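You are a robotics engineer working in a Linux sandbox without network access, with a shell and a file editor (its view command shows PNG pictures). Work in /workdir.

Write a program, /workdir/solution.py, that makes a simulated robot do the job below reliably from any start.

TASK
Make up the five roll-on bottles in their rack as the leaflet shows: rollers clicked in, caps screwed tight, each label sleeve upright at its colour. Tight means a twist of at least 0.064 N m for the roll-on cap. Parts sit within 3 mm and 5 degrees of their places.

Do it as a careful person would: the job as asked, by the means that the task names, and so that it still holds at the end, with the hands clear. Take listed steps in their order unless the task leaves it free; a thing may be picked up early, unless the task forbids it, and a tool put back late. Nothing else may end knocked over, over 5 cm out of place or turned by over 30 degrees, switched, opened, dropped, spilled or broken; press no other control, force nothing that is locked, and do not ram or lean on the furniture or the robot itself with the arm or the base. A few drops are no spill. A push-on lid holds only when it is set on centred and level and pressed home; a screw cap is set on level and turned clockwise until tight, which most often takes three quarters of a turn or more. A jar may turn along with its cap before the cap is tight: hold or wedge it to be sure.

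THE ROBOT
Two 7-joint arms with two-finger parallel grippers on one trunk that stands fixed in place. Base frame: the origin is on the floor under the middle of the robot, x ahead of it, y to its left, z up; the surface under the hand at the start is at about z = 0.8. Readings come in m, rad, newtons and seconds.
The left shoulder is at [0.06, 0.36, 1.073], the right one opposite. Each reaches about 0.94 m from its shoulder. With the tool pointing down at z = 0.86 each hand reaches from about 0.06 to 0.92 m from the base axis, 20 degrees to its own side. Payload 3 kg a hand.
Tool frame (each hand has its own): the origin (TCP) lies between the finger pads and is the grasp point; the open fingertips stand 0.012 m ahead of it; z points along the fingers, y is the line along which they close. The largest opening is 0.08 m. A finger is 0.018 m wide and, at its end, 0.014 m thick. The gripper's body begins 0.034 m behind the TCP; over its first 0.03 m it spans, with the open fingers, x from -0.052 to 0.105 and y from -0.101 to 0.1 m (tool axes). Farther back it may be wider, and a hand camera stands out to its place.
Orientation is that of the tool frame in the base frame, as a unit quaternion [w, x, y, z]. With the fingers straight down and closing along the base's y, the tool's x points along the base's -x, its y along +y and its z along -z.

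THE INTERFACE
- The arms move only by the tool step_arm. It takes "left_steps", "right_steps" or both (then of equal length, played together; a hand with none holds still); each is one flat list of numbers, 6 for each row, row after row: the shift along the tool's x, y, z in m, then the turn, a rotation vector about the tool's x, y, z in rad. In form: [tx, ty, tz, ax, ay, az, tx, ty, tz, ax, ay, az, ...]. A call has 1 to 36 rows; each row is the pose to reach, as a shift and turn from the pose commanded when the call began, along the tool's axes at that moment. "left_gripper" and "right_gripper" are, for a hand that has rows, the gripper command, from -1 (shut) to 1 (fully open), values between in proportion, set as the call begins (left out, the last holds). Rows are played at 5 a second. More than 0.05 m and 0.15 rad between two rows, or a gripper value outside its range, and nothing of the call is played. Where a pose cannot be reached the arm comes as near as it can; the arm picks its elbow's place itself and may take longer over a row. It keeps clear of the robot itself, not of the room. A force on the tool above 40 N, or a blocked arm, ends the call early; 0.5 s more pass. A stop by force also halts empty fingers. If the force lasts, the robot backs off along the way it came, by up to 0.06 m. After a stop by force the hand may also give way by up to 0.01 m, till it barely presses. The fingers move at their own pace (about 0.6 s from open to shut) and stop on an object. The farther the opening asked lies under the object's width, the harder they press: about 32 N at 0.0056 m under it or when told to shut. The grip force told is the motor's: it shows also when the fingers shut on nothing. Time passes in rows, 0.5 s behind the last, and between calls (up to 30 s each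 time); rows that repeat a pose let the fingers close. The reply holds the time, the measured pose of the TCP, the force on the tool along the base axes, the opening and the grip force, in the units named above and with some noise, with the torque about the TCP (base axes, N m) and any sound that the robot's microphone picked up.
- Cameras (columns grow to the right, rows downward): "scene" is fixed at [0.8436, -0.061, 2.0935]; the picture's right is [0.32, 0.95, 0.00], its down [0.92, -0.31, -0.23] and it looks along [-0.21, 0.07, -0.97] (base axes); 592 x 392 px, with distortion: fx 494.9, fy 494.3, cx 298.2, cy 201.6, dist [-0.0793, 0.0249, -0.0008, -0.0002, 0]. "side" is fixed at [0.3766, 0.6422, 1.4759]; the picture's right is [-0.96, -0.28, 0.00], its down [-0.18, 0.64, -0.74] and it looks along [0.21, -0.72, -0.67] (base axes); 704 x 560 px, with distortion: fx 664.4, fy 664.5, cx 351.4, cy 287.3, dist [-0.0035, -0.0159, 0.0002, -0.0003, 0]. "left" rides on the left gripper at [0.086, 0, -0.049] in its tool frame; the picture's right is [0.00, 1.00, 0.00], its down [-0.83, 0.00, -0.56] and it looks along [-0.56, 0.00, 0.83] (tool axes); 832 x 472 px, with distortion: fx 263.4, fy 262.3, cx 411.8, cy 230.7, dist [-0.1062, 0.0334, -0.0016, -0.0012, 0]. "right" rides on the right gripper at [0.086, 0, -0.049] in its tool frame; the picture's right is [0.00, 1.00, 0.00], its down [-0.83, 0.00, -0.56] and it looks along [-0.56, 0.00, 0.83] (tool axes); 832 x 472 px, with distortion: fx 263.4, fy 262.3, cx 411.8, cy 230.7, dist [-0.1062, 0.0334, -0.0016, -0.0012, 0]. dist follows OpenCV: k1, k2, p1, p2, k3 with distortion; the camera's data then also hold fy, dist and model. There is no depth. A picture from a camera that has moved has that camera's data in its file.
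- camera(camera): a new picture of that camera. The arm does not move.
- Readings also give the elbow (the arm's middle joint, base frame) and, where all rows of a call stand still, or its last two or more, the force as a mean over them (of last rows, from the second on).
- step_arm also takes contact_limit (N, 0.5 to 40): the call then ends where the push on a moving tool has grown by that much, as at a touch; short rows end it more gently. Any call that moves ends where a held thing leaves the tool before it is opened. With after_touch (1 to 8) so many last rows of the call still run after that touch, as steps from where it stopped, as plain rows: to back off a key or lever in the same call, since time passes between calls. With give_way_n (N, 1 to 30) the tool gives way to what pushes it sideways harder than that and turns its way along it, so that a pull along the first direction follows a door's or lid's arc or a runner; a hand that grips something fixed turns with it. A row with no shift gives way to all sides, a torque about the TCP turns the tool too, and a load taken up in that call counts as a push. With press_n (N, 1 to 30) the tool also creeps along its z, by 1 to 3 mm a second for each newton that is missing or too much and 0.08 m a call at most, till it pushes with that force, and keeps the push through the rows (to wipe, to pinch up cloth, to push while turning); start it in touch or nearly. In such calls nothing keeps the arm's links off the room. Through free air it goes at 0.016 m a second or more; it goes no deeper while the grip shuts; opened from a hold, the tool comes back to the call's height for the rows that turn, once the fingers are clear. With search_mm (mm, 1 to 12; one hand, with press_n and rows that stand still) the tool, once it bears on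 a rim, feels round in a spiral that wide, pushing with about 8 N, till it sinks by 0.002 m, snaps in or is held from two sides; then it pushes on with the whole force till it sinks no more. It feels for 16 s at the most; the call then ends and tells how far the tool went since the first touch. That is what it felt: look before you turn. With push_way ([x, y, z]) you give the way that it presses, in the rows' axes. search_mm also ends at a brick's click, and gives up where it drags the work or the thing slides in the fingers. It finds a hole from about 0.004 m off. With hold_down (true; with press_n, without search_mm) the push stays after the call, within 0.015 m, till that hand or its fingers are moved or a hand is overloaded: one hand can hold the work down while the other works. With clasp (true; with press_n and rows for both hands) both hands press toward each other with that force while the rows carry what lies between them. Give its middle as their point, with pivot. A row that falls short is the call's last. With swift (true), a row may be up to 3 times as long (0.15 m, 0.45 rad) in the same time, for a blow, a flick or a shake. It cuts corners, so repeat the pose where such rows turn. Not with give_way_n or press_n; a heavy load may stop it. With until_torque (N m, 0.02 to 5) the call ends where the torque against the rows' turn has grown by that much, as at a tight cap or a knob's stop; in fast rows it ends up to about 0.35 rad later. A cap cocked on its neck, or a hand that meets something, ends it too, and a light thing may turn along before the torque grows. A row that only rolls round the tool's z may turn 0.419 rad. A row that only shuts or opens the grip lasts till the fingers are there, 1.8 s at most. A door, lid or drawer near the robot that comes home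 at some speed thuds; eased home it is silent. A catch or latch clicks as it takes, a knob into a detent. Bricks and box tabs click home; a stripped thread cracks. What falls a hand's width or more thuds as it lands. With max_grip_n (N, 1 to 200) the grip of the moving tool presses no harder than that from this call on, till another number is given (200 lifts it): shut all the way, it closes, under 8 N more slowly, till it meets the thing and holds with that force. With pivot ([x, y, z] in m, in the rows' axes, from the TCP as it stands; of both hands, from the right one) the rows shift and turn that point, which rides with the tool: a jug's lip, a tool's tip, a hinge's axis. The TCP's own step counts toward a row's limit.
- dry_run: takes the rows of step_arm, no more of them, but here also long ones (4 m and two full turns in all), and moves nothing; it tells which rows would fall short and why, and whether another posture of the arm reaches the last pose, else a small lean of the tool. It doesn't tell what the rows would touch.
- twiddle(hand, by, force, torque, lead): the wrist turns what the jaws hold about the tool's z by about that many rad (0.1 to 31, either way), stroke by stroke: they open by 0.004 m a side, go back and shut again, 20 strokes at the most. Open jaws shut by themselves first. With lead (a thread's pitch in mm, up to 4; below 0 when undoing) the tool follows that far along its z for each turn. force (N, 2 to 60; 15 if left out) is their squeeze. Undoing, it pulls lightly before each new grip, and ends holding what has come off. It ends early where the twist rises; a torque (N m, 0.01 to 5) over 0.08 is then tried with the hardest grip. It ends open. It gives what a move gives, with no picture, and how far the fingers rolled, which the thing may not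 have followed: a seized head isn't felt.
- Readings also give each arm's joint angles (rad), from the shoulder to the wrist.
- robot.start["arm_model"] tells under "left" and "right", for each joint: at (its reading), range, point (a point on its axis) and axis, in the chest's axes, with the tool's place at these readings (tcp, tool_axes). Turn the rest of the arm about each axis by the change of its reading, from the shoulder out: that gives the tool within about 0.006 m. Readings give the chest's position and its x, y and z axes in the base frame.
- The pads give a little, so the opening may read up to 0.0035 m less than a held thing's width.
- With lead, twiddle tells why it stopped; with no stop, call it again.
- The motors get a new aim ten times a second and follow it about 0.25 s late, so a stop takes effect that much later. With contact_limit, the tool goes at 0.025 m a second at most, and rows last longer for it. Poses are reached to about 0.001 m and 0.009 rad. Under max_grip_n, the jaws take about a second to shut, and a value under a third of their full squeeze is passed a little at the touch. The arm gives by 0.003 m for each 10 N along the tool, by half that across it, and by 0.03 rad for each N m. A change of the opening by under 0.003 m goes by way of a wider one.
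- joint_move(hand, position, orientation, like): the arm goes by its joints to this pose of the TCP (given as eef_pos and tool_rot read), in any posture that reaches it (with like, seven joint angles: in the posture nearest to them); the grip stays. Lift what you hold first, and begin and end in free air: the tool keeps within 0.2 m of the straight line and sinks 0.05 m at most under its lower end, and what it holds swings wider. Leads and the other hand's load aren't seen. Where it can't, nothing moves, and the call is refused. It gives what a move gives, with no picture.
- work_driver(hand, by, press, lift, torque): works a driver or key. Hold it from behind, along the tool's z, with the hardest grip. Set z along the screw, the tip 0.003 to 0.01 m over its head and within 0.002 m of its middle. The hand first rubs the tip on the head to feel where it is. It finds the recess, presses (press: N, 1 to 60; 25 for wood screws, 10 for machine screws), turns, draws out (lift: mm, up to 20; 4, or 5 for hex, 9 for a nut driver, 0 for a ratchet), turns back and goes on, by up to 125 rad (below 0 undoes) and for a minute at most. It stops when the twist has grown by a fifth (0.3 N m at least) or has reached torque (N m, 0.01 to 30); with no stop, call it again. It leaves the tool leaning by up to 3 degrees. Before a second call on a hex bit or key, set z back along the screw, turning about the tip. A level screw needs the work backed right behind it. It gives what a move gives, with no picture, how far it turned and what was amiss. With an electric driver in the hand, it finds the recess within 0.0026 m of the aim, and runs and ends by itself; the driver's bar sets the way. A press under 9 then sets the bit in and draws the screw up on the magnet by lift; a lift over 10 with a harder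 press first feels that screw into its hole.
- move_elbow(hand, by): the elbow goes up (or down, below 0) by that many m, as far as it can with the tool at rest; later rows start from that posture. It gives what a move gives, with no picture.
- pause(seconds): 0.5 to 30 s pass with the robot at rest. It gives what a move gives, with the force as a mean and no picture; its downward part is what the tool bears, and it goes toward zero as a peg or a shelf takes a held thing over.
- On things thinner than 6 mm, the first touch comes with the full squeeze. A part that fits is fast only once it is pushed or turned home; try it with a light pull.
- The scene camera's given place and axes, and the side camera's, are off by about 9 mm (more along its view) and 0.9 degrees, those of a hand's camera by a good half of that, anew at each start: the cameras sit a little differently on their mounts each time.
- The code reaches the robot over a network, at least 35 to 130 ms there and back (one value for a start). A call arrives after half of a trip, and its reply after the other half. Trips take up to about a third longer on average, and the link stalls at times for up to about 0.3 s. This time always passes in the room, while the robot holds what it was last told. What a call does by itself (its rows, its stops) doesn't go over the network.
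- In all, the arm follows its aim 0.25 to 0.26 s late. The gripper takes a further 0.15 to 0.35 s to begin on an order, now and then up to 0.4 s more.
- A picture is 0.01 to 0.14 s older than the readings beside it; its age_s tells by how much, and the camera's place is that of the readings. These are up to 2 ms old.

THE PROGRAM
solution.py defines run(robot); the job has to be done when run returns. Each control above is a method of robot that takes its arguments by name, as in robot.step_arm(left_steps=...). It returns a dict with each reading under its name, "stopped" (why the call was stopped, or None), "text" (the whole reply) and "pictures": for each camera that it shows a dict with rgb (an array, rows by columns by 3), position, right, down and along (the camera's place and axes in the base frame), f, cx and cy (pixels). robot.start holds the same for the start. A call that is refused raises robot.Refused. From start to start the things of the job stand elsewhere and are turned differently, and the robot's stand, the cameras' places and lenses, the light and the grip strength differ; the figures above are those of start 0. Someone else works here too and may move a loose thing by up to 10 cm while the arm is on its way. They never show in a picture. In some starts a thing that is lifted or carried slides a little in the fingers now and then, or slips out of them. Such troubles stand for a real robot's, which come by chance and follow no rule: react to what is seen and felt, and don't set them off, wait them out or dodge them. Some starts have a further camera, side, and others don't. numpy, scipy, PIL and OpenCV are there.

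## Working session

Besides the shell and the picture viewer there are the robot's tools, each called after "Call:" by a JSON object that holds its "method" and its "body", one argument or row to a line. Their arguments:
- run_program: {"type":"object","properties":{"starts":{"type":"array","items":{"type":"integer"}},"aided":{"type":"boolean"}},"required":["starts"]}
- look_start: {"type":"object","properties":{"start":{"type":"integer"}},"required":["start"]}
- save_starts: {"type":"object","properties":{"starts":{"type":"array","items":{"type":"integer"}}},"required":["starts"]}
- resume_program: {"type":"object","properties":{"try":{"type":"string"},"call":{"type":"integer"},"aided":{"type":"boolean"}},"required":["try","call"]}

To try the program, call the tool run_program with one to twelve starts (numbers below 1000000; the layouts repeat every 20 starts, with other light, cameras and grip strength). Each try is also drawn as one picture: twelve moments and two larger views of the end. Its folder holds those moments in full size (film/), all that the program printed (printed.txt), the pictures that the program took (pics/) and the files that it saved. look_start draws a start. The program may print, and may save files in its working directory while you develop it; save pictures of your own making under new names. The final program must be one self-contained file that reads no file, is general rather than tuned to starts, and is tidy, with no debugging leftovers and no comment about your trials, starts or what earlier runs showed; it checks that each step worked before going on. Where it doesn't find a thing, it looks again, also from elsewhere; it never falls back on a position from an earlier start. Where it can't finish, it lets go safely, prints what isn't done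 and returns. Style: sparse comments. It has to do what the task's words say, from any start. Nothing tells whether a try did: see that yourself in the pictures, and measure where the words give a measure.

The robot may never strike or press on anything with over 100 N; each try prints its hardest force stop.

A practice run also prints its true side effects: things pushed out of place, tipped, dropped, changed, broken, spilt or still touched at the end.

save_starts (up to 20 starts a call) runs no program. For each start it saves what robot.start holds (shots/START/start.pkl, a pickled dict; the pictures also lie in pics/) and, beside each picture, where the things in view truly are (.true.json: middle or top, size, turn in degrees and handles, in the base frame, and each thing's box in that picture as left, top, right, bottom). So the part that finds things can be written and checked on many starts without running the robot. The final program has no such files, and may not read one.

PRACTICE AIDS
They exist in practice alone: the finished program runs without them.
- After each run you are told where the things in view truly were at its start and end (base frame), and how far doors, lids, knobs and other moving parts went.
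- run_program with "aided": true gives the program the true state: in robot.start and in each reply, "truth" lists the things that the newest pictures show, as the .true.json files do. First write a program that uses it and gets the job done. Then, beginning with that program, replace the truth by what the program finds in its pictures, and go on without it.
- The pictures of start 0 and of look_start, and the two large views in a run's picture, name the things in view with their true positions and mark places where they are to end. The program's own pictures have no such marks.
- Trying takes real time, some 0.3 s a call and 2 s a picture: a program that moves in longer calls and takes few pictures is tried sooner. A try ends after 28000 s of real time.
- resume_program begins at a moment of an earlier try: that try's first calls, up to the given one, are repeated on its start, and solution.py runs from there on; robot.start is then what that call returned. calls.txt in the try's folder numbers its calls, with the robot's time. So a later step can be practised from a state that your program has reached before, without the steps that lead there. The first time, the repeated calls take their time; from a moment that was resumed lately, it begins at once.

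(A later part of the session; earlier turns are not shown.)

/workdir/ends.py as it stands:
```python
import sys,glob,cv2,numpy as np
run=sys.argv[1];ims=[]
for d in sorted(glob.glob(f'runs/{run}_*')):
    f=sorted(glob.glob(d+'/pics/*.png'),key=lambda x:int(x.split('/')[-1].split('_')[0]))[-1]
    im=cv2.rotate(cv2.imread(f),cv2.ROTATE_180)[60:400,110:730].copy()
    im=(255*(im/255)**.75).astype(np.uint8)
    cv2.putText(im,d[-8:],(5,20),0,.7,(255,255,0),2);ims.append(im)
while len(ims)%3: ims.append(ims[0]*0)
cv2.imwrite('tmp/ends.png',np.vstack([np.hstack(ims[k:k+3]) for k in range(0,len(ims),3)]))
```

View /workdir/tmp/ends.png

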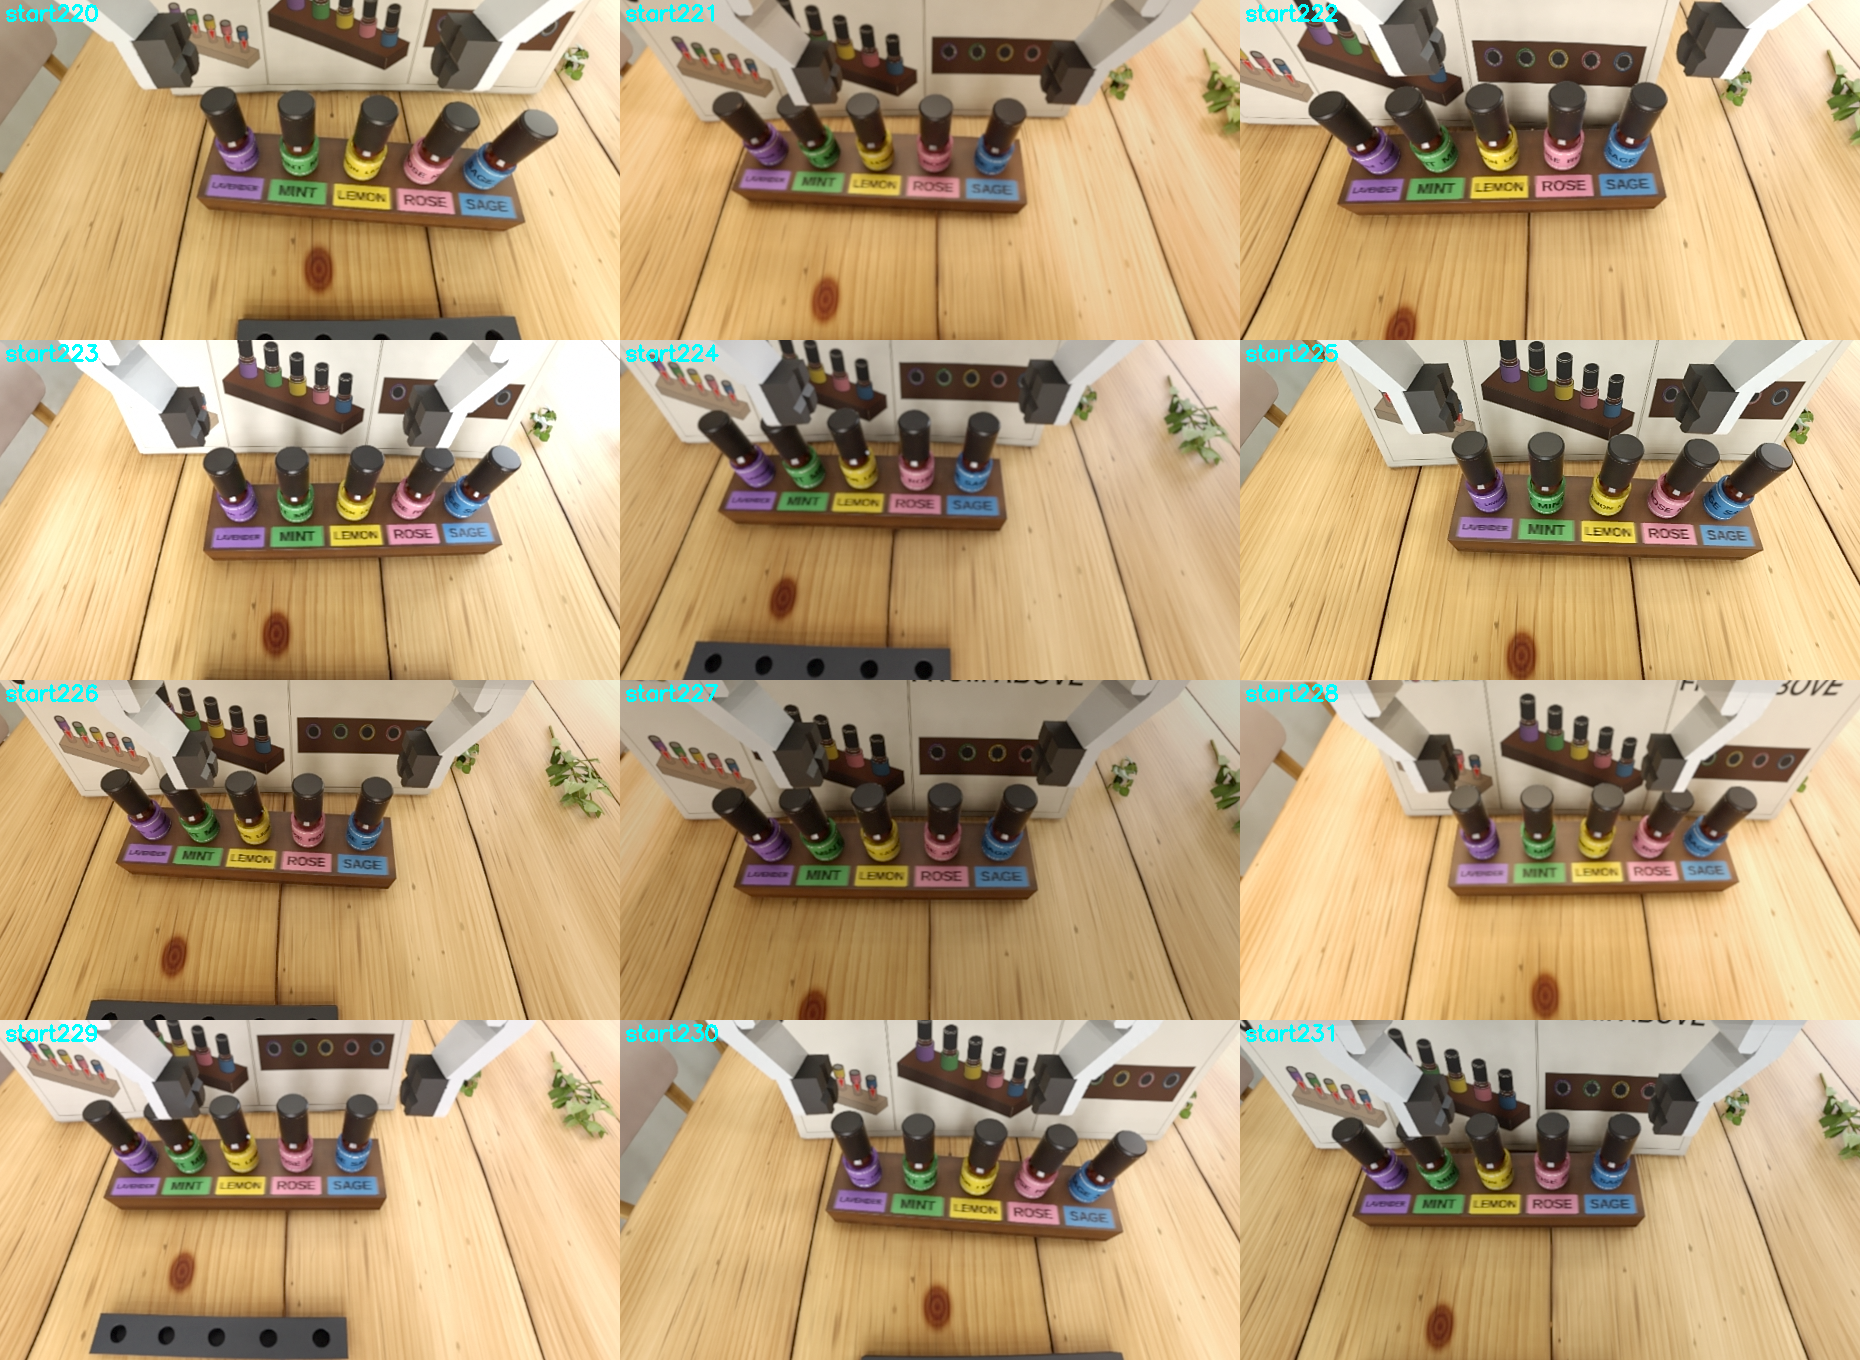

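View /workdir/runs/039_start223/film.png

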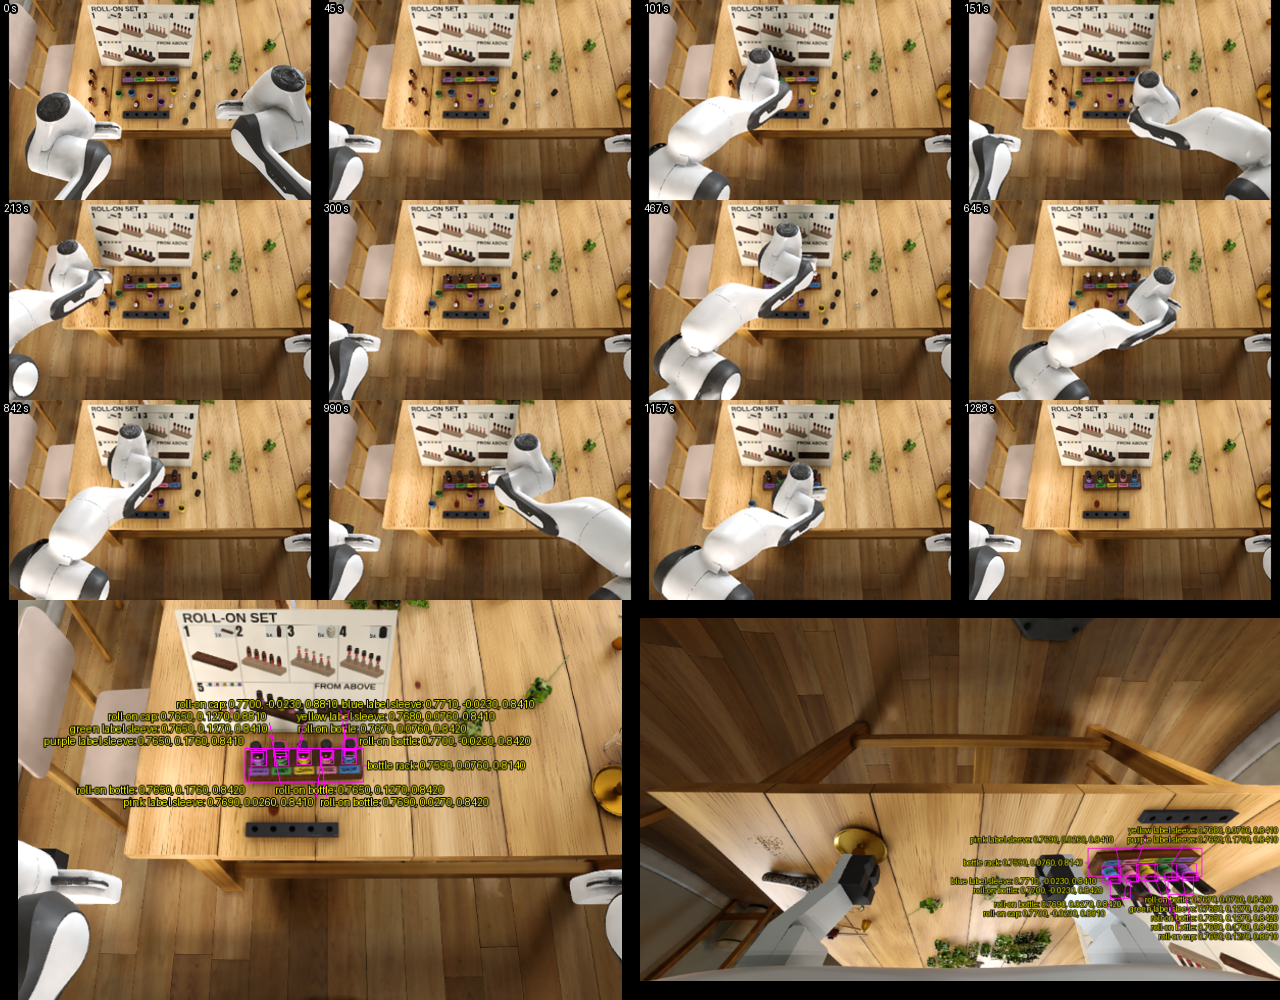

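Call:
{"method": "run_program", "body": {
  "starts": [232,233,234,235,236,237,238,239]
}}

```text
start 232: the program ran to its end; ended at 1341 s after 751 calls; force stops 0; side effects: none; picture: runs/040_start232/film.png
truly, at the start (base frame, m): bottle rack middle [0.728, 0.067, 0.814], turned -90.0 degrees; roll-on bottle middle [0.628, 0.358, 0.834], turned -5.0 degrees; purple label sleeve middle [0.613, -0.031, 0.813], turned -31.0 degrees; roll-on bottle middle [0.686, 0.375, 0.834], turned -103.0 degrees; green label sleeve middle [0.595, 0.226, 0.813], turned 27.0 degrees; roll-on bottle middle [0.655, 0.156, 0.834], turned 172.0 degrees; yellow label sleeve middle [0.652, -0.108, 0.813], turned -65.0 degrees; roll-on bottle middle [0.703, 0.248, 0.834], turned -81.0 degrees; pink label sleeve middle [0.653, 0.029, 0.813], turned -115.0 degrees; roll-on bottle middle [0.592, 0.313, 0.834], turned -119.0 degrees; blue label sleeve middle [0.625, 0.087, 0.813], turned -42.0 degrees; roller insert middle [0.513, -0.039, 0.812], turned 59.0 degrees; roll-on cap middle [0.569, -0.221, 0.816], turned 105.0 degrees; roller insert middle [0.678, -0.162, 0.812], turned -87.0 degrees; roll-on cap middle [0.645, -0.364, 0.816], turned 0.0 degrees; roller insert middle [0.568, -0.059, 0.812], turned 19.0 degrees
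truly, at the end (base frame, m): bottle rack middle [0.729, 0.062, 0.814], turned -89.0 degrees; roll-on bottle middle [0.737, 0.112, 0.842], turned 11.0 degrees; purple label sleeve middle [0.736, 0.161, 0.841], turned 4.0 degrees; roll-on bottle middle [0.736, 0.162, 0.842], turned -116.0 degrees; green label sleeve middle [0.737, 0.112, 0.841], turned 64.0 degrees; roll-on bottle middle [0.738, -0.038, 0.842], turned -151.0 degrees; yellow label sleeve middle [0.737, 0.062, 0.841], turned -101.0 degrees; roll-on bottle middle [0.738, 0.062, 0.842], turned -58.0 degrees; pink label sleeve middle [0.738, 0.012, 0.841], turned -151.0 degrees; roll-on bottle middle [0.738, 0.012, 0.842], turned -99.0 degrees; blue label sleeve middle [0.738, -0.038, 0.841], turned -84.0 degrees; roller insert middle [0.737, 0.112, 0.88], turned 40.0 degrees; roll-on cap middle [0.736, 0.162, 0.881], turned 98.0 degrees; roller insert middle [0.738, 0.012, 0.88], turned -98.0 degrees; roll-on cap middle [0.738, -0.038, 0.881], turned 1.0 degrees; roller insert middle [0.738, 0.062, 0.88], turned 78.0 degrees
All five bottles are made up.

start 233: the program ran to its end; ended at 1348 s after 761 calls; force stops 0; side effects: none; picture: runs/040_start233/film.png
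truly, at the start (base frame, m): bottle rack middle [0.732, 0.056, 0.814], turned -87.0 degrees; roll-on bottle middle [0.541, 0.197, 0.834], turned 115.0 degrees; purple label sleeve middle [0.638, 0.0, 0.813], turned -89.0 degrees; roll-on bottle middle [0.533, 0.318, 0.834], turned 141.0 degrees; green label sleeve middle [0.655, 0.178, 0.813], turned -91.0 degrees; roll-on bottle middle [0.55, 0.255, 0.834], turned 127.0 degrees; yellow label sleeve middle [0.627, -0.071, 0.813], turned -100.0 degrees; roll-on bottle middle [0.726, 0.23, 0.834], turned -21.0 degrees; pink label sleeve middle [0.658, 0.048, 0.813], turned -92.0 degrees; roll-on bottle middle [0.669, 0.286, 0.834], turned 58.0 degrees; blue label sleeve middle [0.635, 0.118, 0.813], turned -76.0 degrees; roller insert middle [0.595, 0.076, 0.812], turned 30.0 degrees; roll-on cap middle [0.581, -0.243, 0.816], turned -85.0 degrees; roller insert middle [0.645, -0.241, 0.812], turned 74.0 degrees; roll-on cap middle [0.602, -0.328, 0.816], turned -34.0 degrees; roller insert middle [0.756, -0.118, 0.812], turned -90.0 degrees
truly, at the end (base frame, m): bottle rack middle [0.734, 0.056, 0.814], turned -87.0 degrees; roll-on bottle middle [0.748, -0.043, 0.842], turned 72.0 degrees; purple label sleeve middle [0.737, 0.157, 0.841], turned -155.0 degrees; roll-on bottle middle [0.743, 0.056, 0.842], turned 101.0 degrees; green label sleeve middle [0.74, 0.106, 0.841], turned -131.0 degrees; roll-on bottle middle [0.745, 0.007, 0.842], turned 80.0 degrees; yellow label sleeve middle [0.743, 0.056, 0.841], turned -146.0 degrees; roll-on bottle middle [0.737, 0.157, 0.842], turned -34.0 degrees; pink label sleeve middle [0.744, 0.007, 0.841], turned -129.0 degrees; roll-on bottle middle [0.74, 0.106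, 0.842], turned 7.0 degrees; blue label sleeve middle [0.747, -0.043, 0.841], turned -117.0 degrees; roller insert middle [0.74, 0.106, 0.88], turned 16.0 degrees; roll-on cap middle [0.743, 0.056, 0.881], turned -119.0 degrees; roller insert middle [0.748, -0.043, 0.88], turned 57.0 degrees; roll-on cap middle [0.748, -0.043, 0.881], turned -47.0 degrees; roller insert middle [0.745, 0.007, 0.88], turned -75.0 degrees
Setback: the roller is not between the fingers.
All five bottles are made up.

start 234: the program ran to its end; ended at 1208 s after 700 calls; force stops 0; side effects: none; picture: runs/040_start234/film.png
truly, at the start (base frame, m): bottle rack middle [0.716, 0.116, 0.814], turned -88.0 degrees; roll-on bottle middle [0.631, 0.377, 0.834], turned -67.0 degrees; purple label sleeve middle [0.619, 0.069, 0.813], turned -142.0 degrees; roll-on bottle middle [0.545, 0.348, 0.834], turned -76.0 degrees; green label sleeve middle [0.64, 0.26, 0.813], turned 155.0 degrees; roll-on bottle middle [0.593, 0.32, 0.834], turned 67.0 degrees; yellow label sleeve middle [0.676, -0.101, 0.813], turned 148.0 degrees; roll-on bottle middle [0.707, 0.291, 0.834], turned 108.0 degrees; pink label sleeve middle [0.644, 0.128, 0.813], turned -76.0 degrees; roll-on bottle middle [0.713, 0.373, 0.834], turned 53.0 degrees; blue label sleeve middle [0.643, 0.191, 0.813], turned -151.0 degrees; roller insert middle [0.762, 0.307, 0.812], turned 41.0 degrees; roll-on cap middle [0.53, -0.085, 0.816], turned -93.0 degrees; roller insert middle [0.617, 0.011, 0.812], turned -68.0 degrees; roll-on cap middle [0.611, -0.305, 0.816], turned -119.0 degrees; roller insert middle [0.609, 0.435, 0.812], turned -24.0 degrees
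truly, at the end (base frame, m): bottle rack middle [0.718, 0.116, 0.814], turned -89.0 degrees; roll-on bottle middle [0.725, 0.166, 0.842], turned -42.0 degrees; purple label sleeve middle [0.725, 0.216, 0.841], turned -82.0 degrees; roll-on bottle middle [0.729, 0.016, 0.842], turned -131.0 degrees; green label sleeve middle [0.725, 0.167, 0.841], turned 95.0 degrees; roll-on bottle middle [0.728, 0.067, 0.842], turned 15.0 degrees; yellow label sleeve middle [0.727, 0.116, 0.841], turned 94.0 degrees; roll-on bottle middle [0.727, 0.116, 0.842], turned 72.0 degrees; pink label sleeve middle [0.728, 0.067, 0.841], turned -130.0 degrees; roll-on bottle middle [0.724, 0.216, 0.842], turned 38.0 degrees; blue label sleeve middle [0.729, 0.016, 0.841], turned 161.0 degrees; roller insert middle [0.724, 0.216, 0.88], turned 21.0 degrees; roll-on cap middle [0.724, 0.216, 0.881], turned -100.0 degrees; roller insert middle [0.729, 0.016, 0.88], turned -80.0 degrees; roll-on cap middle [0.728, 0.067, 0.881], turned -169.0 degrees; roller insert middle [0.725, 0.166, 0.88], turned -40.0 degrees
All five bottles are made up.

start 235: the program ran to its end; ended at 1420 s after 806 calls; force stops 0; side effects: none; picture: runs/040_start235/film.png
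truly, at the start (base frame, m): bottle rack middle [0.728, 0.041, 0.814], turned 94.0 degrees; roll-on bottle middle [0.523, 0.168, 0.834], turned -144.0 degrees; purple label sleeve middle [0.636, -0.054, 0.813], turned -98.0 degrees; roll-on bottle middle [0.559, 0.32, 0.834], turned 160.0 degrees; green label sleeve middle [0.628, 0.213, 0.813], turned -18.0 degrees; roll-on bottle middle [0.705, 0.273, 0.834], turned 115.0 degrees; yellow label sleeve middle [0.651, -0.13, 0.813], turned -88.0 degrees; roll-on bottle middle [0.632, 0.149, 0.834], turned -177.0 degrees; pink label sleeve middle [0.624, 0.024, 0.813], turned -105.0 degrees; roll-on bottle middle [0.544, 0.226, 0.834], turned 155.0 degrees; blue label sleeve middle [0.647, 0.084, 0.813], turned 67.0 degrees; roller insert middle [0.592, -0.109, 0.812], turned 13.0 degrees; roll-on cap middle [0.558, -0.214, 0.816], turned 75.0 degrees; roller insert middle [0.603, -0.194, 0.812], turned 100.0 degrees; roll-on cap middle [0.631, -0.343, 0.816], turned 145.0 degrees; roller insert middle [0.511, 0.066, 0.812], turned 129.0 degrees
truly, at the end (base frame, m): bottle rack middle [0.728, 0.044, 0.814], turned 94.0 degrees; roll-on bottle middle [0.72, 0.044, 0.842], turned 173.0 degrees; purple label sleeve middle [0.728, -0.056, 0.841], turned -144.0 degrees; roll-on bottle middle [0.716, 0.093, 0.842], turned 105.0 degrees; green label sleeve middle [0.724, -0.007, 0.841], turned -66.0 degrees; roll-on bottle middle [0.712, 0.143, 0.842], turned 83.0 degrees; yellow label sleeve middle [0.719, 0.043, 0.841], turned -140.0 degrees; roll-on bottle middle [0.728, -0.056, 0.842], turned 166.0 degrees; pink label sleeve middle [0.716, 0.093, 0.841], turned -159.0 degrees; roll-on bottle middle [0.724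, -0.007, 0.842], turned 103.0 degrees; blue label sleeve middle [0.713, 0.143, 0.841], turned 7.0 degrees; roller insert middle [0.72, 0.044, 0.88], turned 18.0 degrees; roll-on cap middle [0.712, 0.143, 0.881], turned 53.0 degrees; roller insert middle [0.724, -0.007, 0.88], turned 89.0 degrees; roll-on cap middle [0.728, -0.056, 0.881], turned 135.0 degrees; roller insert middle [0.716, 0.093, 0.88], turned 110.0 degrees
Setback: the views of the rack do not agree.
Setback: things have been moved.
Setback: the roller is not where it was seen.
Setback: the roller is not in the fingers.
All five bottles are made up.

start 236: the program ran to its end; ended at 1303 s after 785 calls; force stops 0; side effects: none; picture: runs/040_start236/film.png
truly, at the start (base frame, m): bottle rack middle [0.782, 0.111, 0.814], turned -93.0 degrees; roll-on bottle middle [0.636, 0.246, 0.834], turned 13.0 degrees; purple label sleeve middle [0.662, 0.028, 0.813], turned -150.0 degrees; roll-on bottle middle [0.688, 0.427, 0.834], turned -51.0 degrees; green label sleeve middle [0.743, 0.293, 0.813], turned -82.0 degrees; roll-on bottle middle [0.693, 0.277, 0.834], turned 29.0 degrees; yellow label sleeve middle [0.66, -0.037, 0.813], turned -93.0 degrees; roll-on bottle middle [0.795, 0.284, 0.834], turned -34.0 degrees; pink label sleeve middle [0.708, 0.22, 0.813], turned -68.0 degrees; roll-on bottle middle [0.68, 0.362, 0.834], turned 179.0 degrees; blue label sleeve middle [0.698, 0.106, 0.813], turned -61.0 degrees; roller insert middle [0.59, 0.304, 0.812], turned -30.0 degrees; roll-on cap middle [0.62, -0.098, 0.816], turned -56.0 degrees; roller insert middle [0.748, 0.346, 0.812], turned 80.0 degrees; roll-on cap middle [0.637, -0.169, 0.816], turned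 -106.0 degrees; roller insert middle [0.706, -0.268, 0.812], turned 123.0 degrees
truly, at the end (base frame, m): bottle rack middle [0.763, 0.118, 0.814], turned -93.0 degrees; roll-on bottle middle [0.765, 0.017, 0.842], turned 21.0 degrees; purple label sleeve middle [0.777, 0.217, 0.841], turned -103.0 degrees; roll-on bottle middle [0.778, 0.216, 0.842], turned -65.0 degrees; green label sleeve middle [0.775, 0.167, 0.841], turned 14.0 degrees; roll-on bottle middle [0.768, 0.068, 0.842], turned 50.0 degrees; yellow label sleeve middle [0.771, 0.117, 0.841], turned -39.0 degrees; roll-on bottle middle [0.775, 0.167, 0.842], turned -21.0 degrees; pink label sleeve middle [0.769, 0.068, 0.841], turned 130.0 degrees; roll-on bottle middle [0.771, 0.118, 0.842], turned -166.0 degrees; blue label sleeve middle [0.765, 0.017, 0.841], turned -13.0 degrees; roller insert middle [0.775, 0.167, 0.88], turned -41.0 degrees; roll-on cap middle [0.778, 0.216, 0.881], turned -60.0 degrees; roller insert middle [0.778, 0.216, 0.88], turned 31.0 degrees; roll-on cap middle [0.775, 0.167, 0.881], turned -72.0 degrees; roller insert middle [0.765, 0.017, 0.88], turned 101.0 degrees
All five bottles are made up.

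start 237: the program ran to its end; ended at 1517 s after 824 calls; force stops 0; side effects: none; picture: runs/040_start237/film.png
truly, at the start (base frame, m): bottle rack middle [0.778, 0.05, 0.814], turned -90.0 degrees; roll-on bottle middle [0.66, 0.35, 0.834], turned -4.0 degrees; purple label sleeve middle [0.715, -0.047, 0.813], turned 92.0 degrees; roll-on bottle middle [0.589, 0.241, 0.834], turned -37.0 degrees; green label sleeve middle [0.719, 0.283, 0.813], turned -109.0 degrees; roll-on bottle middle [0.649, 0.28, 0.834], turned -110.0 degrees; yellow label sleeve middle [0.722, -0.123, 0.813], turned -81.0 degrees; roll-on bottle middle [0.785, 0.21, 0.834], turned -85.0 degrees; pink label sleeve middle [0.665, 0.036, 0.813], turned -167.0 degrees; roll-on bottle middle [0.745, 0.362, 0.834], turned 123.0 degrees; blue label sleeve middle [0.71, 0.173, 0.813], turned 162.0 degrees; roller insert middle [0.667, -0.119, 0.812], turned -101.0 degrees; roll-on cap middle [0.665, -0.204, 0.816], turned 118.0 degrees; roller insert middle [0.563, -0.048, 0.812], turned -122.0 degrees; roll-on cap middle [0.655, -0.322, 0.816], turned 155.0 degrees; roller insert middle [0.766, 0.291, 0.812], turned 142.0 degrees
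truly, at the end (base frame, m): bottle rack middle [0.757, 0.038, 0.814], turned -90.0 degrees; roll-on bottle middle [0.765, 0.088, 0.842], turned 24.0 degrees; purple label sleeve middle [0.765, 0.139, 0.841], turned 32.0 degrees; roll-on bottle middle [0.765, -0.061, 0.842], turned -52.0 degrees; green label sleeve middle [0.765, 0.088, 0.841], turned -168.0 degrees; roll-on bottle middle [0.765, -0.011, 0.842], turned -171.0 degrees; yellow label sleeve middle [0.765, 0.038, 0.841], turned -57.0 degrees; roll-on bottle middle [0.766, 0.038, 0.842], turned -75.0 degrees; pink label sleeve middle [0.765, -0.011, 0.841], turned 135.0 degrees; roll-on bottle middle [0.766, 0.139, 0.842], turned 115.0 degrees; blue label sleeve middle [0.765, -0.061, 0.841], turned 167.0 degrees; roller insert middle [0.766, 0.038, 0.88], turned -114.0 degrees; roll-on cap middle [0.765, 0.088, 0.881], turned 68.0 degrees; roller insert middle [0.765, -0.011, 0.88], turned -142.0 degrees; roll-on cap middle [0.765, -0.061, 0.881], turned 151.0 degrees; roller insert middle [0.766, 0.139, 0.88], turned 134.0 degrees
Setback: things have been moved.
All five bottles are made up.

start 238: the program ran to its end; ended at 1412 s after 802 calls; force stops 0; side effects: none; picture: runs/040_start238/film.png
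truly, at the start (base frame, m): bottle rack middle [0.778, 0.0, 0.814], turned -90.0 degrees; roll-on bottle middle [0.621, 0.162, 0.834], turned -70.0 degrees; purple label sleeve middle [0.671, -0.066, 0.813], turned -65.0 degrees; roll-on bottle middle [0.67, 0.183, 0.834], turned -78.0 degrees; green label sleeve middle [0.694, 0.118, 0.813], turned -172.0 degrees; roll-on bottle middle [0.691, 0.314, 0.834], turned 40.0 degrees; yellow label sleeve middle [0.703, -0.142, 0.813], turned -90.0 degrees; roll-on bottle middle [0.739, 0.199, 0.834], turned 160.0 degrees; pink label sleeve middle [0.702, 0.007, 0.813], turned -77.0 degrees; roll-on bottle middle [0.809, 0.255, 0.834], turned 5.0 degrees; blue label sleeve middle [0.707, 0.061, 0.813], turned -81.0 degrees; roller insert middle [0.591, -0.188, 0.812], turned 65.0 degrees; roll-on cap middle [0.652, -0.239, 0.816], turned -89.0 degrees; roller insert middle [0.736, 0.304, 0.812], turned -96.0 degrees; roll-on cap middle [0.618, -0.339, 0.816], turned 155.0 degrees; roller insert middle [0.626, 0.207, 0.812], turned -77.0 degrees
truly, at the end (base frame, m): bottle rack middle [0.756, -0.012, 0.814], turned -90.0 degrees; roll-on bottle middle [0.764, -0.112, 0.842], turned -78.0 degrees; purple label sleeve middle [0.763, 0.089, 0.841], turned -127.0 degrees; roll-on bottle middle [0.764, -0.062, 0.842], turned -124.0 degrees; green label sleeve middle [0.763, 0.038, 0.841], turned 121.0 degrees; roll-on bottle middle [0.763, 0.038, 0.842], turned -18.0 degrees; yellow label sleeve middle [0.764, -0.011, 0.841], turned 175.0 degrees; roll-on bottle middle [0.764, -0.011, 0.842], turned 109.0 degrees; pink label sleeve middle [0.764, -0.062, 0.841], turned -129.0 degrees; roll-on bottle middle [0.763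, 0.089, 0.842], turned -20.0 degrees; blue label sleeve middle [0.764, -0.112, 0.841], turned -159.0 degrees; roller insert middle [0.764, -0.011, 0.88], turned 44.0 degrees; roll-on cap middle [0.763, 0.089, 0.881], turned -105.0 degrees; roll-on cap middle [0.764, -0.062, 0.881], turned 114.0 degrees; roller insert middle [0.763, 0.038, 0.88], turned -93.0 degrees; roll-on cap middle [0.763, 0.038, 0.881], turned -165.0 degrees
All five bottles are made up.

start 239: the program ran to its end; ended at 1343 s after 767 calls; force stops 0; side effects: none; picture: runs/040_start239/film.png
truly, at the start (base frame, m): bottle rack middle [0.728, 0.1, 0.814], turned -90.0 degrees; roll-on bottle middle [0.623, 0.282, 0.834], turned -88.0 degrees; purple label sleeve middle [0.642, 0.048, 0.813], turned -84.0 degrees; roll-on bottle middle [0.554, 0.354, 0.834], turned 149.0 degrees; green label sleeve middle [0.656, 0.222, 0.813], turned 106.0 degrees; roll-on bottle middle [0.755, 0.298, 0.834], turned 13.0 degrees; yellow label sleeve middle [0.677, -0.086, 0.813], turned -105.0 degrees; roll-on bottle middle [0.65, 0.337, 0.834], turned -125.0 degrees; pink label sleeve middle [0.636, 0.103, 0.813], turned -87.0 degrees; roll-on bottle middle [0.686, 0.39, 0.834], turned 136.0 degrees; blue label sleeve middle [0.606, 0.184, 0.813], turned -80.0 degrees; roller insert middle [0.511, 0.026, 0.812], turned 91.0 degrees; roll-on cap middle [0.549, -0.07, 0.816], turned -33.0 degrees; roller insert middle [0.547, 0.295, 0.812], turned 180.0 degrees; roll-on cap middle [0.608, -0.069, 0.816], turned -20.0 degrees; roller insert middle [0.545, -0.163, 0.812], turned -1.0 degrees
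truly, at the end (base frame, m): bottle rack middle [0.731, 0.08, 0.814], turned -90.0 degrees; roll-on bottle middle [0.738, -0.02, 0.842], turned -147.0 degrees; purple label sleeve middle [0.74, 0.181, 0.841], turned -5.0 degrees; roll-on bottle middle [0.739, 0.031, 0.842], turned 100.0 degrees; green label sleeve middle [0.739, 0.13, 0.841], turned 153.0 degrees; roll-on bottle middle [0.739, 0.13, 0.842], turned -43.0 degrees; yellow label sleeve middle [0.739, 0.081, 0.841], turned -161.0 degrees; roll-on bottle middle [0.739, 0.08, 0.842], turned -175.0 degrees; pink label sleeve middle [0.739, 0.031, 0.841], turned -136.0 degrees; roll-on bottle middle [0.739, 0.181, 0.842], turned 124.0 degrees; blue label sleeve middle [0.738, -0.02, 0.841], turned -128.0 degrees; roller insert middle [0.739, 0.08, 0.88], turned 83.0 degrees; roll-on cap middle [0.739, 0.13, 0.881], turned -67.0 degrees; roller insert middle [0.739, 0.181, 0.88], turned 167.0 degrees; roll-on cap middle [0.739, 0.181, 0.881], turned -28.0 degrees; roller insert middle [0.739, 0.031, 0.88], turned -27.0 degrees
Setback: the cap is not between the fingers.
All five bottles are made up.
```

```bash
cd /workdir && python - 040 < ends.py; head -5 runs/040_start239/calls.txt; ls runs/040_start239/pics | wc -l; ls runs/040_start239/pics | head -20; grep -n "not between the fingers\|not in the fingers\|not where it was seen\|have been moved\|do not agree" solution.py
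```

```text
1 3.0 s step_arm
2 5.2 s step_arm
3 5.3 s camera
4 7.3 s step_arm
5 7.4 s camera
242
000_left.json
000_left.png
000_right.json
000_right.png
000_scene.json
000_scene.png
000_side.json
000_side.png
004_left.json
004_left.png
006_left.json
006_left.png
008_left.json
008_left.png
015_left.json
015_left.png
017_left.json
017_left.png
020_left.json
020_left.png
344:    """Fit the camera's mount to views of the rack; gives the rack, or None if the views do not agree."""
787:            raise Setback(f"the {name} is not in the fingers")
1110:            raise Setback("the rack is not where it was seen")
1129:                raise Setback("the views of the rack do not agree")
1195:            raise Setback(f"the {part.name} is not where it was seen")
1201:            raise Setback("things have been moved")
1220:            raise Setback(f"the {part.name} is not between the fingers")
```

View /workdir/tmp/ends.png

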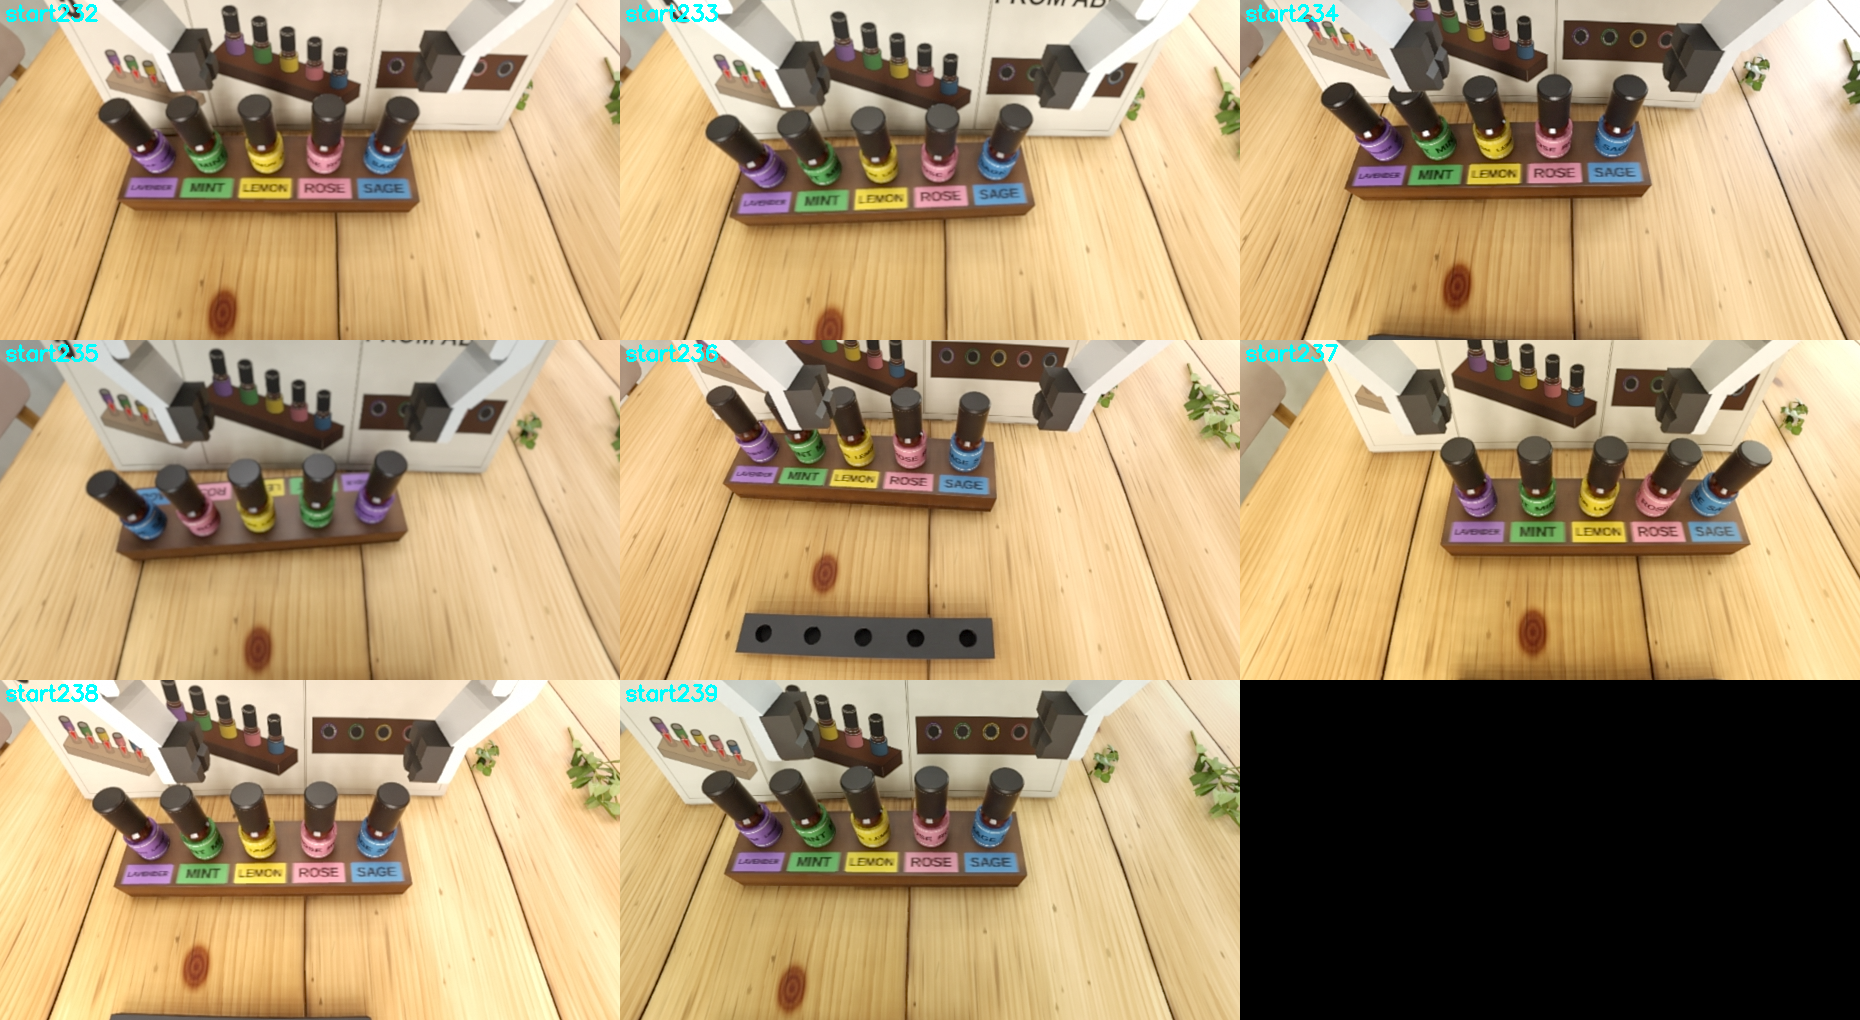

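```bash
cd /workdir && sed -n 640,830p solution.py
```

```text
        return Rotation.from_euler("ZY", [self.yaw, -self.lean]).as_matrix() @ TOOL_DOWN

    @property
    def eye(self):
        return self.place + self.axes @ CAMERA_PLACE

    def shifted(self, shift):
        return Pose(self.place + shift, self.yaw, self.lean)

    def at_height(self, z):
        return Pose(at(self.place, z), self.yaw, self.lean)

    def way_to(self, goal, step, turn):
        shift, yaw, lean = goal.place - self.place, goal.yaw - self.yaw, goal.lean - self.lean
        count = int(max(np.linalg.norm(shift) / step, np.hypot(yaw, lean) / turn)) + 1
        return [Pose(self.place + shift * t, self.yaw + yaw * t, self.lean + lean * t)
                for t in np.arange(1, count + 1) / count]

    def to_world(self, part):
        return Part(part.kind, self.place + self.axes @ part.foot, self.axes @ part.axis)

    def to_tool(self, part):
        return Part(part.kind, (part.foot - self.place) @ self.axes, part.axis @ self.axes)


def opening(load):
    return (load.shape.height if abs(load.axis[1]) > 0.9 else 2 * load.shape.radius) + 7 * MM


class Hand:
    def __init__(self, robot, name):
        self.robot, self.name, self.side = robot, name, 1 if name == "left" else -1
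        start = robot.start
        self.shoulder = np.add(start["chest position"], start["arm_model"][name]["point"][0])
        self.home = Pose(self.shoulder + [0.36, 0.06 * self.side, 0])
        self.mount, self.offsets, self.load, self.sounds = np.zeros(6), [], None, ""
        self.read(start)

    def read(self, reply):
        self.place = np.array(reply[f"{self.name}_eef_pos"])
        self.axes = Rotation.from_quat(np.roll(reply[f"{self.name}_tool_rot"], -1)).as_matrix()
        self.gap = reply[f"{self.name}_finger_gap"]
        self.sounds += str(reply.get("heard", ""))

    def easiest_yaw(self, place):
        away = place - self.shoulder
        return np.arctan2(away[1], away[0]) - self.side * np.pi / 4

    def unwound(self, pose):
        middle = self.easiest_yaw(pose.place)
        return Pose(pose.place, middle + wrap(pose.yaw - middle), pose.lean)

    @property
    def pose(self):
        yaw = np.arctan2(-self.axes[0, 1], self.axes[1, 1])
        return self.unwound(Pose(self.place, yaw, np.arctan2(-self.axes[2, 0], -self.axes[2, 2])))

    @property
    def carried(self):
        return self.pose.to_world(self.load)

    def reaches(self, pose, spare=0.0):
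        along = pose.axes[:, 2]
        arm = pose.place - WRIST_BACK * along - self.shoulder
        clear_of_other_hand = apart(self.shoulder + arm, self.home.place * [1, -1, 1]) > 0.18
        arm -= WRIST_ASIDE * unit(arm - (arm @ along) * along)
        return 0.25 < np.linalg.norm(arm) < STRETCH - spare and (self.shoulder + arm)[2] > TABLE_ABOUT + 0.125 \
            and abs(pose.yaw - self.easiest_yaw(pose.place)) < WRIST_TURN and clear_of_other_hand

    def works_at(self, pose, spare=0.0):
        return self.reaches(pose, spare) and self.reaches(pose.at_height(TABLE_ABOUT + 0.16), spare - 5 * MM)

    def within_reach(self, pose):
        while not self.reaches(pose, 0.01) and apart(pose.place, self.shoulder) > 0.5:
            pose = pose.shifted(unit(at(self.shoulder - pose.place, 0)) * 5 * MM)
        return pose

    def rows(self, poses):
        return [np.r_[(pose.place - self.place) @ self.axes, Rotation.from_matrix(self.axes.T @ pose.axes).as_rotvec()]
                for pose in poses]

    def play(self, rows, gap=None, **options):
        options[f"{self.name}_steps"] = np.ravel(rows).tolist()
        if gap is not None:
            options[f"{self.name}_gripper"] = float(np.clip(2 * gap / WIDE - 1, -1, 1))
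        try:
            reply = self.robot.step_arm(**options)
        except self.robot.Refused as refusal:
            raise Setback(f"a move was refused: {refusal}") from refusal
        self.read(reply)
        self.check_grip()
        return reply["stopped"]

    def follow(self, poses, gap=None, **options):
        """Go through the poses; tells why the arm stopped early, if it did."""
        for first in range(0, len(poses), 20):
            stopped = self.play(self.rows(poses[first:first + 20]), gap, **options)
            if stopped:
                return stopped
        return None

    def go(self, *goals, gap=None):
        poses = [self.pose]
        for goal in goals:
            poses += poses[-1].way_to(goal, 0.025 if self.load else 0.04, 0.13) + [goal]
        stopped = self.follow(poses[1:], gap)
        if not stopped and 5 * MM < np.linalg.norm(self.place - goals[-1].place) < 0.03:
            stopped = self.follow([goals[-1]] * 2)
        if stopped or np.linalg.norm(self.place - goals[-1].place) > 8 * MM:
            raise Setback(f"the {self.name} arm stopped short: {stopped}")

    def settle(self, goal, within=0.25 * MM):
        for _ in range(5):
            if apart(self.place, goal.place) < within:
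                break
            self.follow([goal] * 2)

    def lower(self, goal, force=3.0, step=3 * MM):
        """Go down gently; tells whether something was touched."""
        return bool(self.follow(self.pose.way_to(goal, step, 0.05), contact_limit=force))

    def grip(self, gap):
        self.play(np.zeros((4, 6)), gap)

    def twist(self, angle, step, press, torque):
        """Turn clockwise while pressing down; tells why the hand stopped early, if it did."""
        turns = np.r_[np.zeros(4), np.linspace(0, angle, int(abs(angle) / step) + 2)]
        stopped = self.play(np.outer(turns, np.eye(6)[5]), press_n=press, until_torque=torque)
        if not stopped:
            self.play(np.zeros((5, 6)), press_n=1)
        return stopped

    def release(self):
        gap, self.load = opening(self.load), None
        self.grip(gap)

    def track_load(self, view):
        """Note how far the load has slid down between the pads; tells whether it was recognised there."""
        found, match = locate_slid([view], self.carried, self.axes)
        slide = (found.foot - self.carried.foot)[2]
        if match > 0.55 and abs(slide) > 1.5 * MM:
            self.load = self.pose.to_tool(self.carried.moved(UP * slide))
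        return match > 0.45

    def check_grip(self):
        if self.load and self.gap < self.load.shape.radius:
            name, self.load = self.load.name, None
            raise Setback(f"the {name} is not in the fingers")
        # Fingers that have closed further on a bottle now hold it by its neck.
        if self.load and self.load.kind == "bottle" and self.gap < 19 * MM and self.load.foot[2] < 55 * MM:
            self.load = self.load.moved(self.load.axis * -18 * MM)

    def look(self):
        picture = self.robot.camera(camera=self.name)["pictures"][self.name]
        self.offsets.append(self.place + self.axes @ CAMERA_PLACE - picture["position"])
        return View(picture, np.mean(self.offsets, 0), self.mount, self.gap)


def gripper_boxes(gap):
    """Middles and half sizes, in the tool frame, of the fingers, palm, side block, camera, its strut and the wrist."""
    face = gap / 2 / MM
    finger = [(-9, 9, face, face + 14.5, -5, 12), (-10, 10, face, face + 17.5, -9, -5),
              (-10, 10, face, face + 21, -14, -9), (-11, 11, face + 3, face + 26, -34, -14)]
    boxes = finger + [(x0, x1, -y1, -y0, z0, z1) for x0, x1, y0, y1, z0, z1 in finger] + [
        (-20, 20, -102, 102, -107, -34), (-52, -20, -17, 17, -80, -44), (75, 97, -13, 13, -60, -46),
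        (70, 108, -13, 13, -80, -60), (20, 70, -8, 8, -92, -62), (-48, 48, -90, 90, -260, -107)]
    boxes = np.reshape(boxes, (-1, 3, 2)) * MM
    return boxes.mean(2), np.diff(boxes)[..., 0] / 2


def clearance(pose, gap, obstacles, table):
    """The gripper's least distance from the obstacle points on its way down; negative if it would meet the table."""
    middles, halves = gripper_boxes(gap)
    axes = pose.axes
    if (pose.place[2] + middles @ axes[2] - halves @ abs(axes[2])).min() < table + 0.5 * MM:
        return -1.0
    near = obstacles[apart(obstacles, pose.place) < 0.14 + 0.25 * abs(pose.lean)] - pose.place
    local = np.vstack([near - UP * lift * MM for lift in (range(0, 21, 5) if abs(pose.lean) > 0.1 else (0,))]) @ axes
    return np.sqrt((np.maximum(abs(local[:, None] - middles) - halves, 0) ** 2).sum(-1).min(initial=1))


def poses_holding(load, goal):
    """The poses of the tool that bring a part held like this to the goal."""
    slant, heading = np.arctan2(-load.axis[0], -load.axis[2]), np.arctan2(goal.axis[1], goal.axis[0])
    if goal.standing:
        lean = slant if goal.upright else wrap(slant + np.pi)
        ways = [(yaw, lean) for yaw in np.radians(np.arange(-180, 180, 6)) if abs(load.axis[1]) < 0.9]
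    elif abs(load.axis[1]) > 0.9:
        ways = [(heading - load.axis[1] * np.pi / 2, lean) for lean in LOW_SLANTS]
    else:
        ways = [(heading, wrap(slant - np.pi / 2)), (heading + np.pi, wrap(slant + np.pi / 2))]
```

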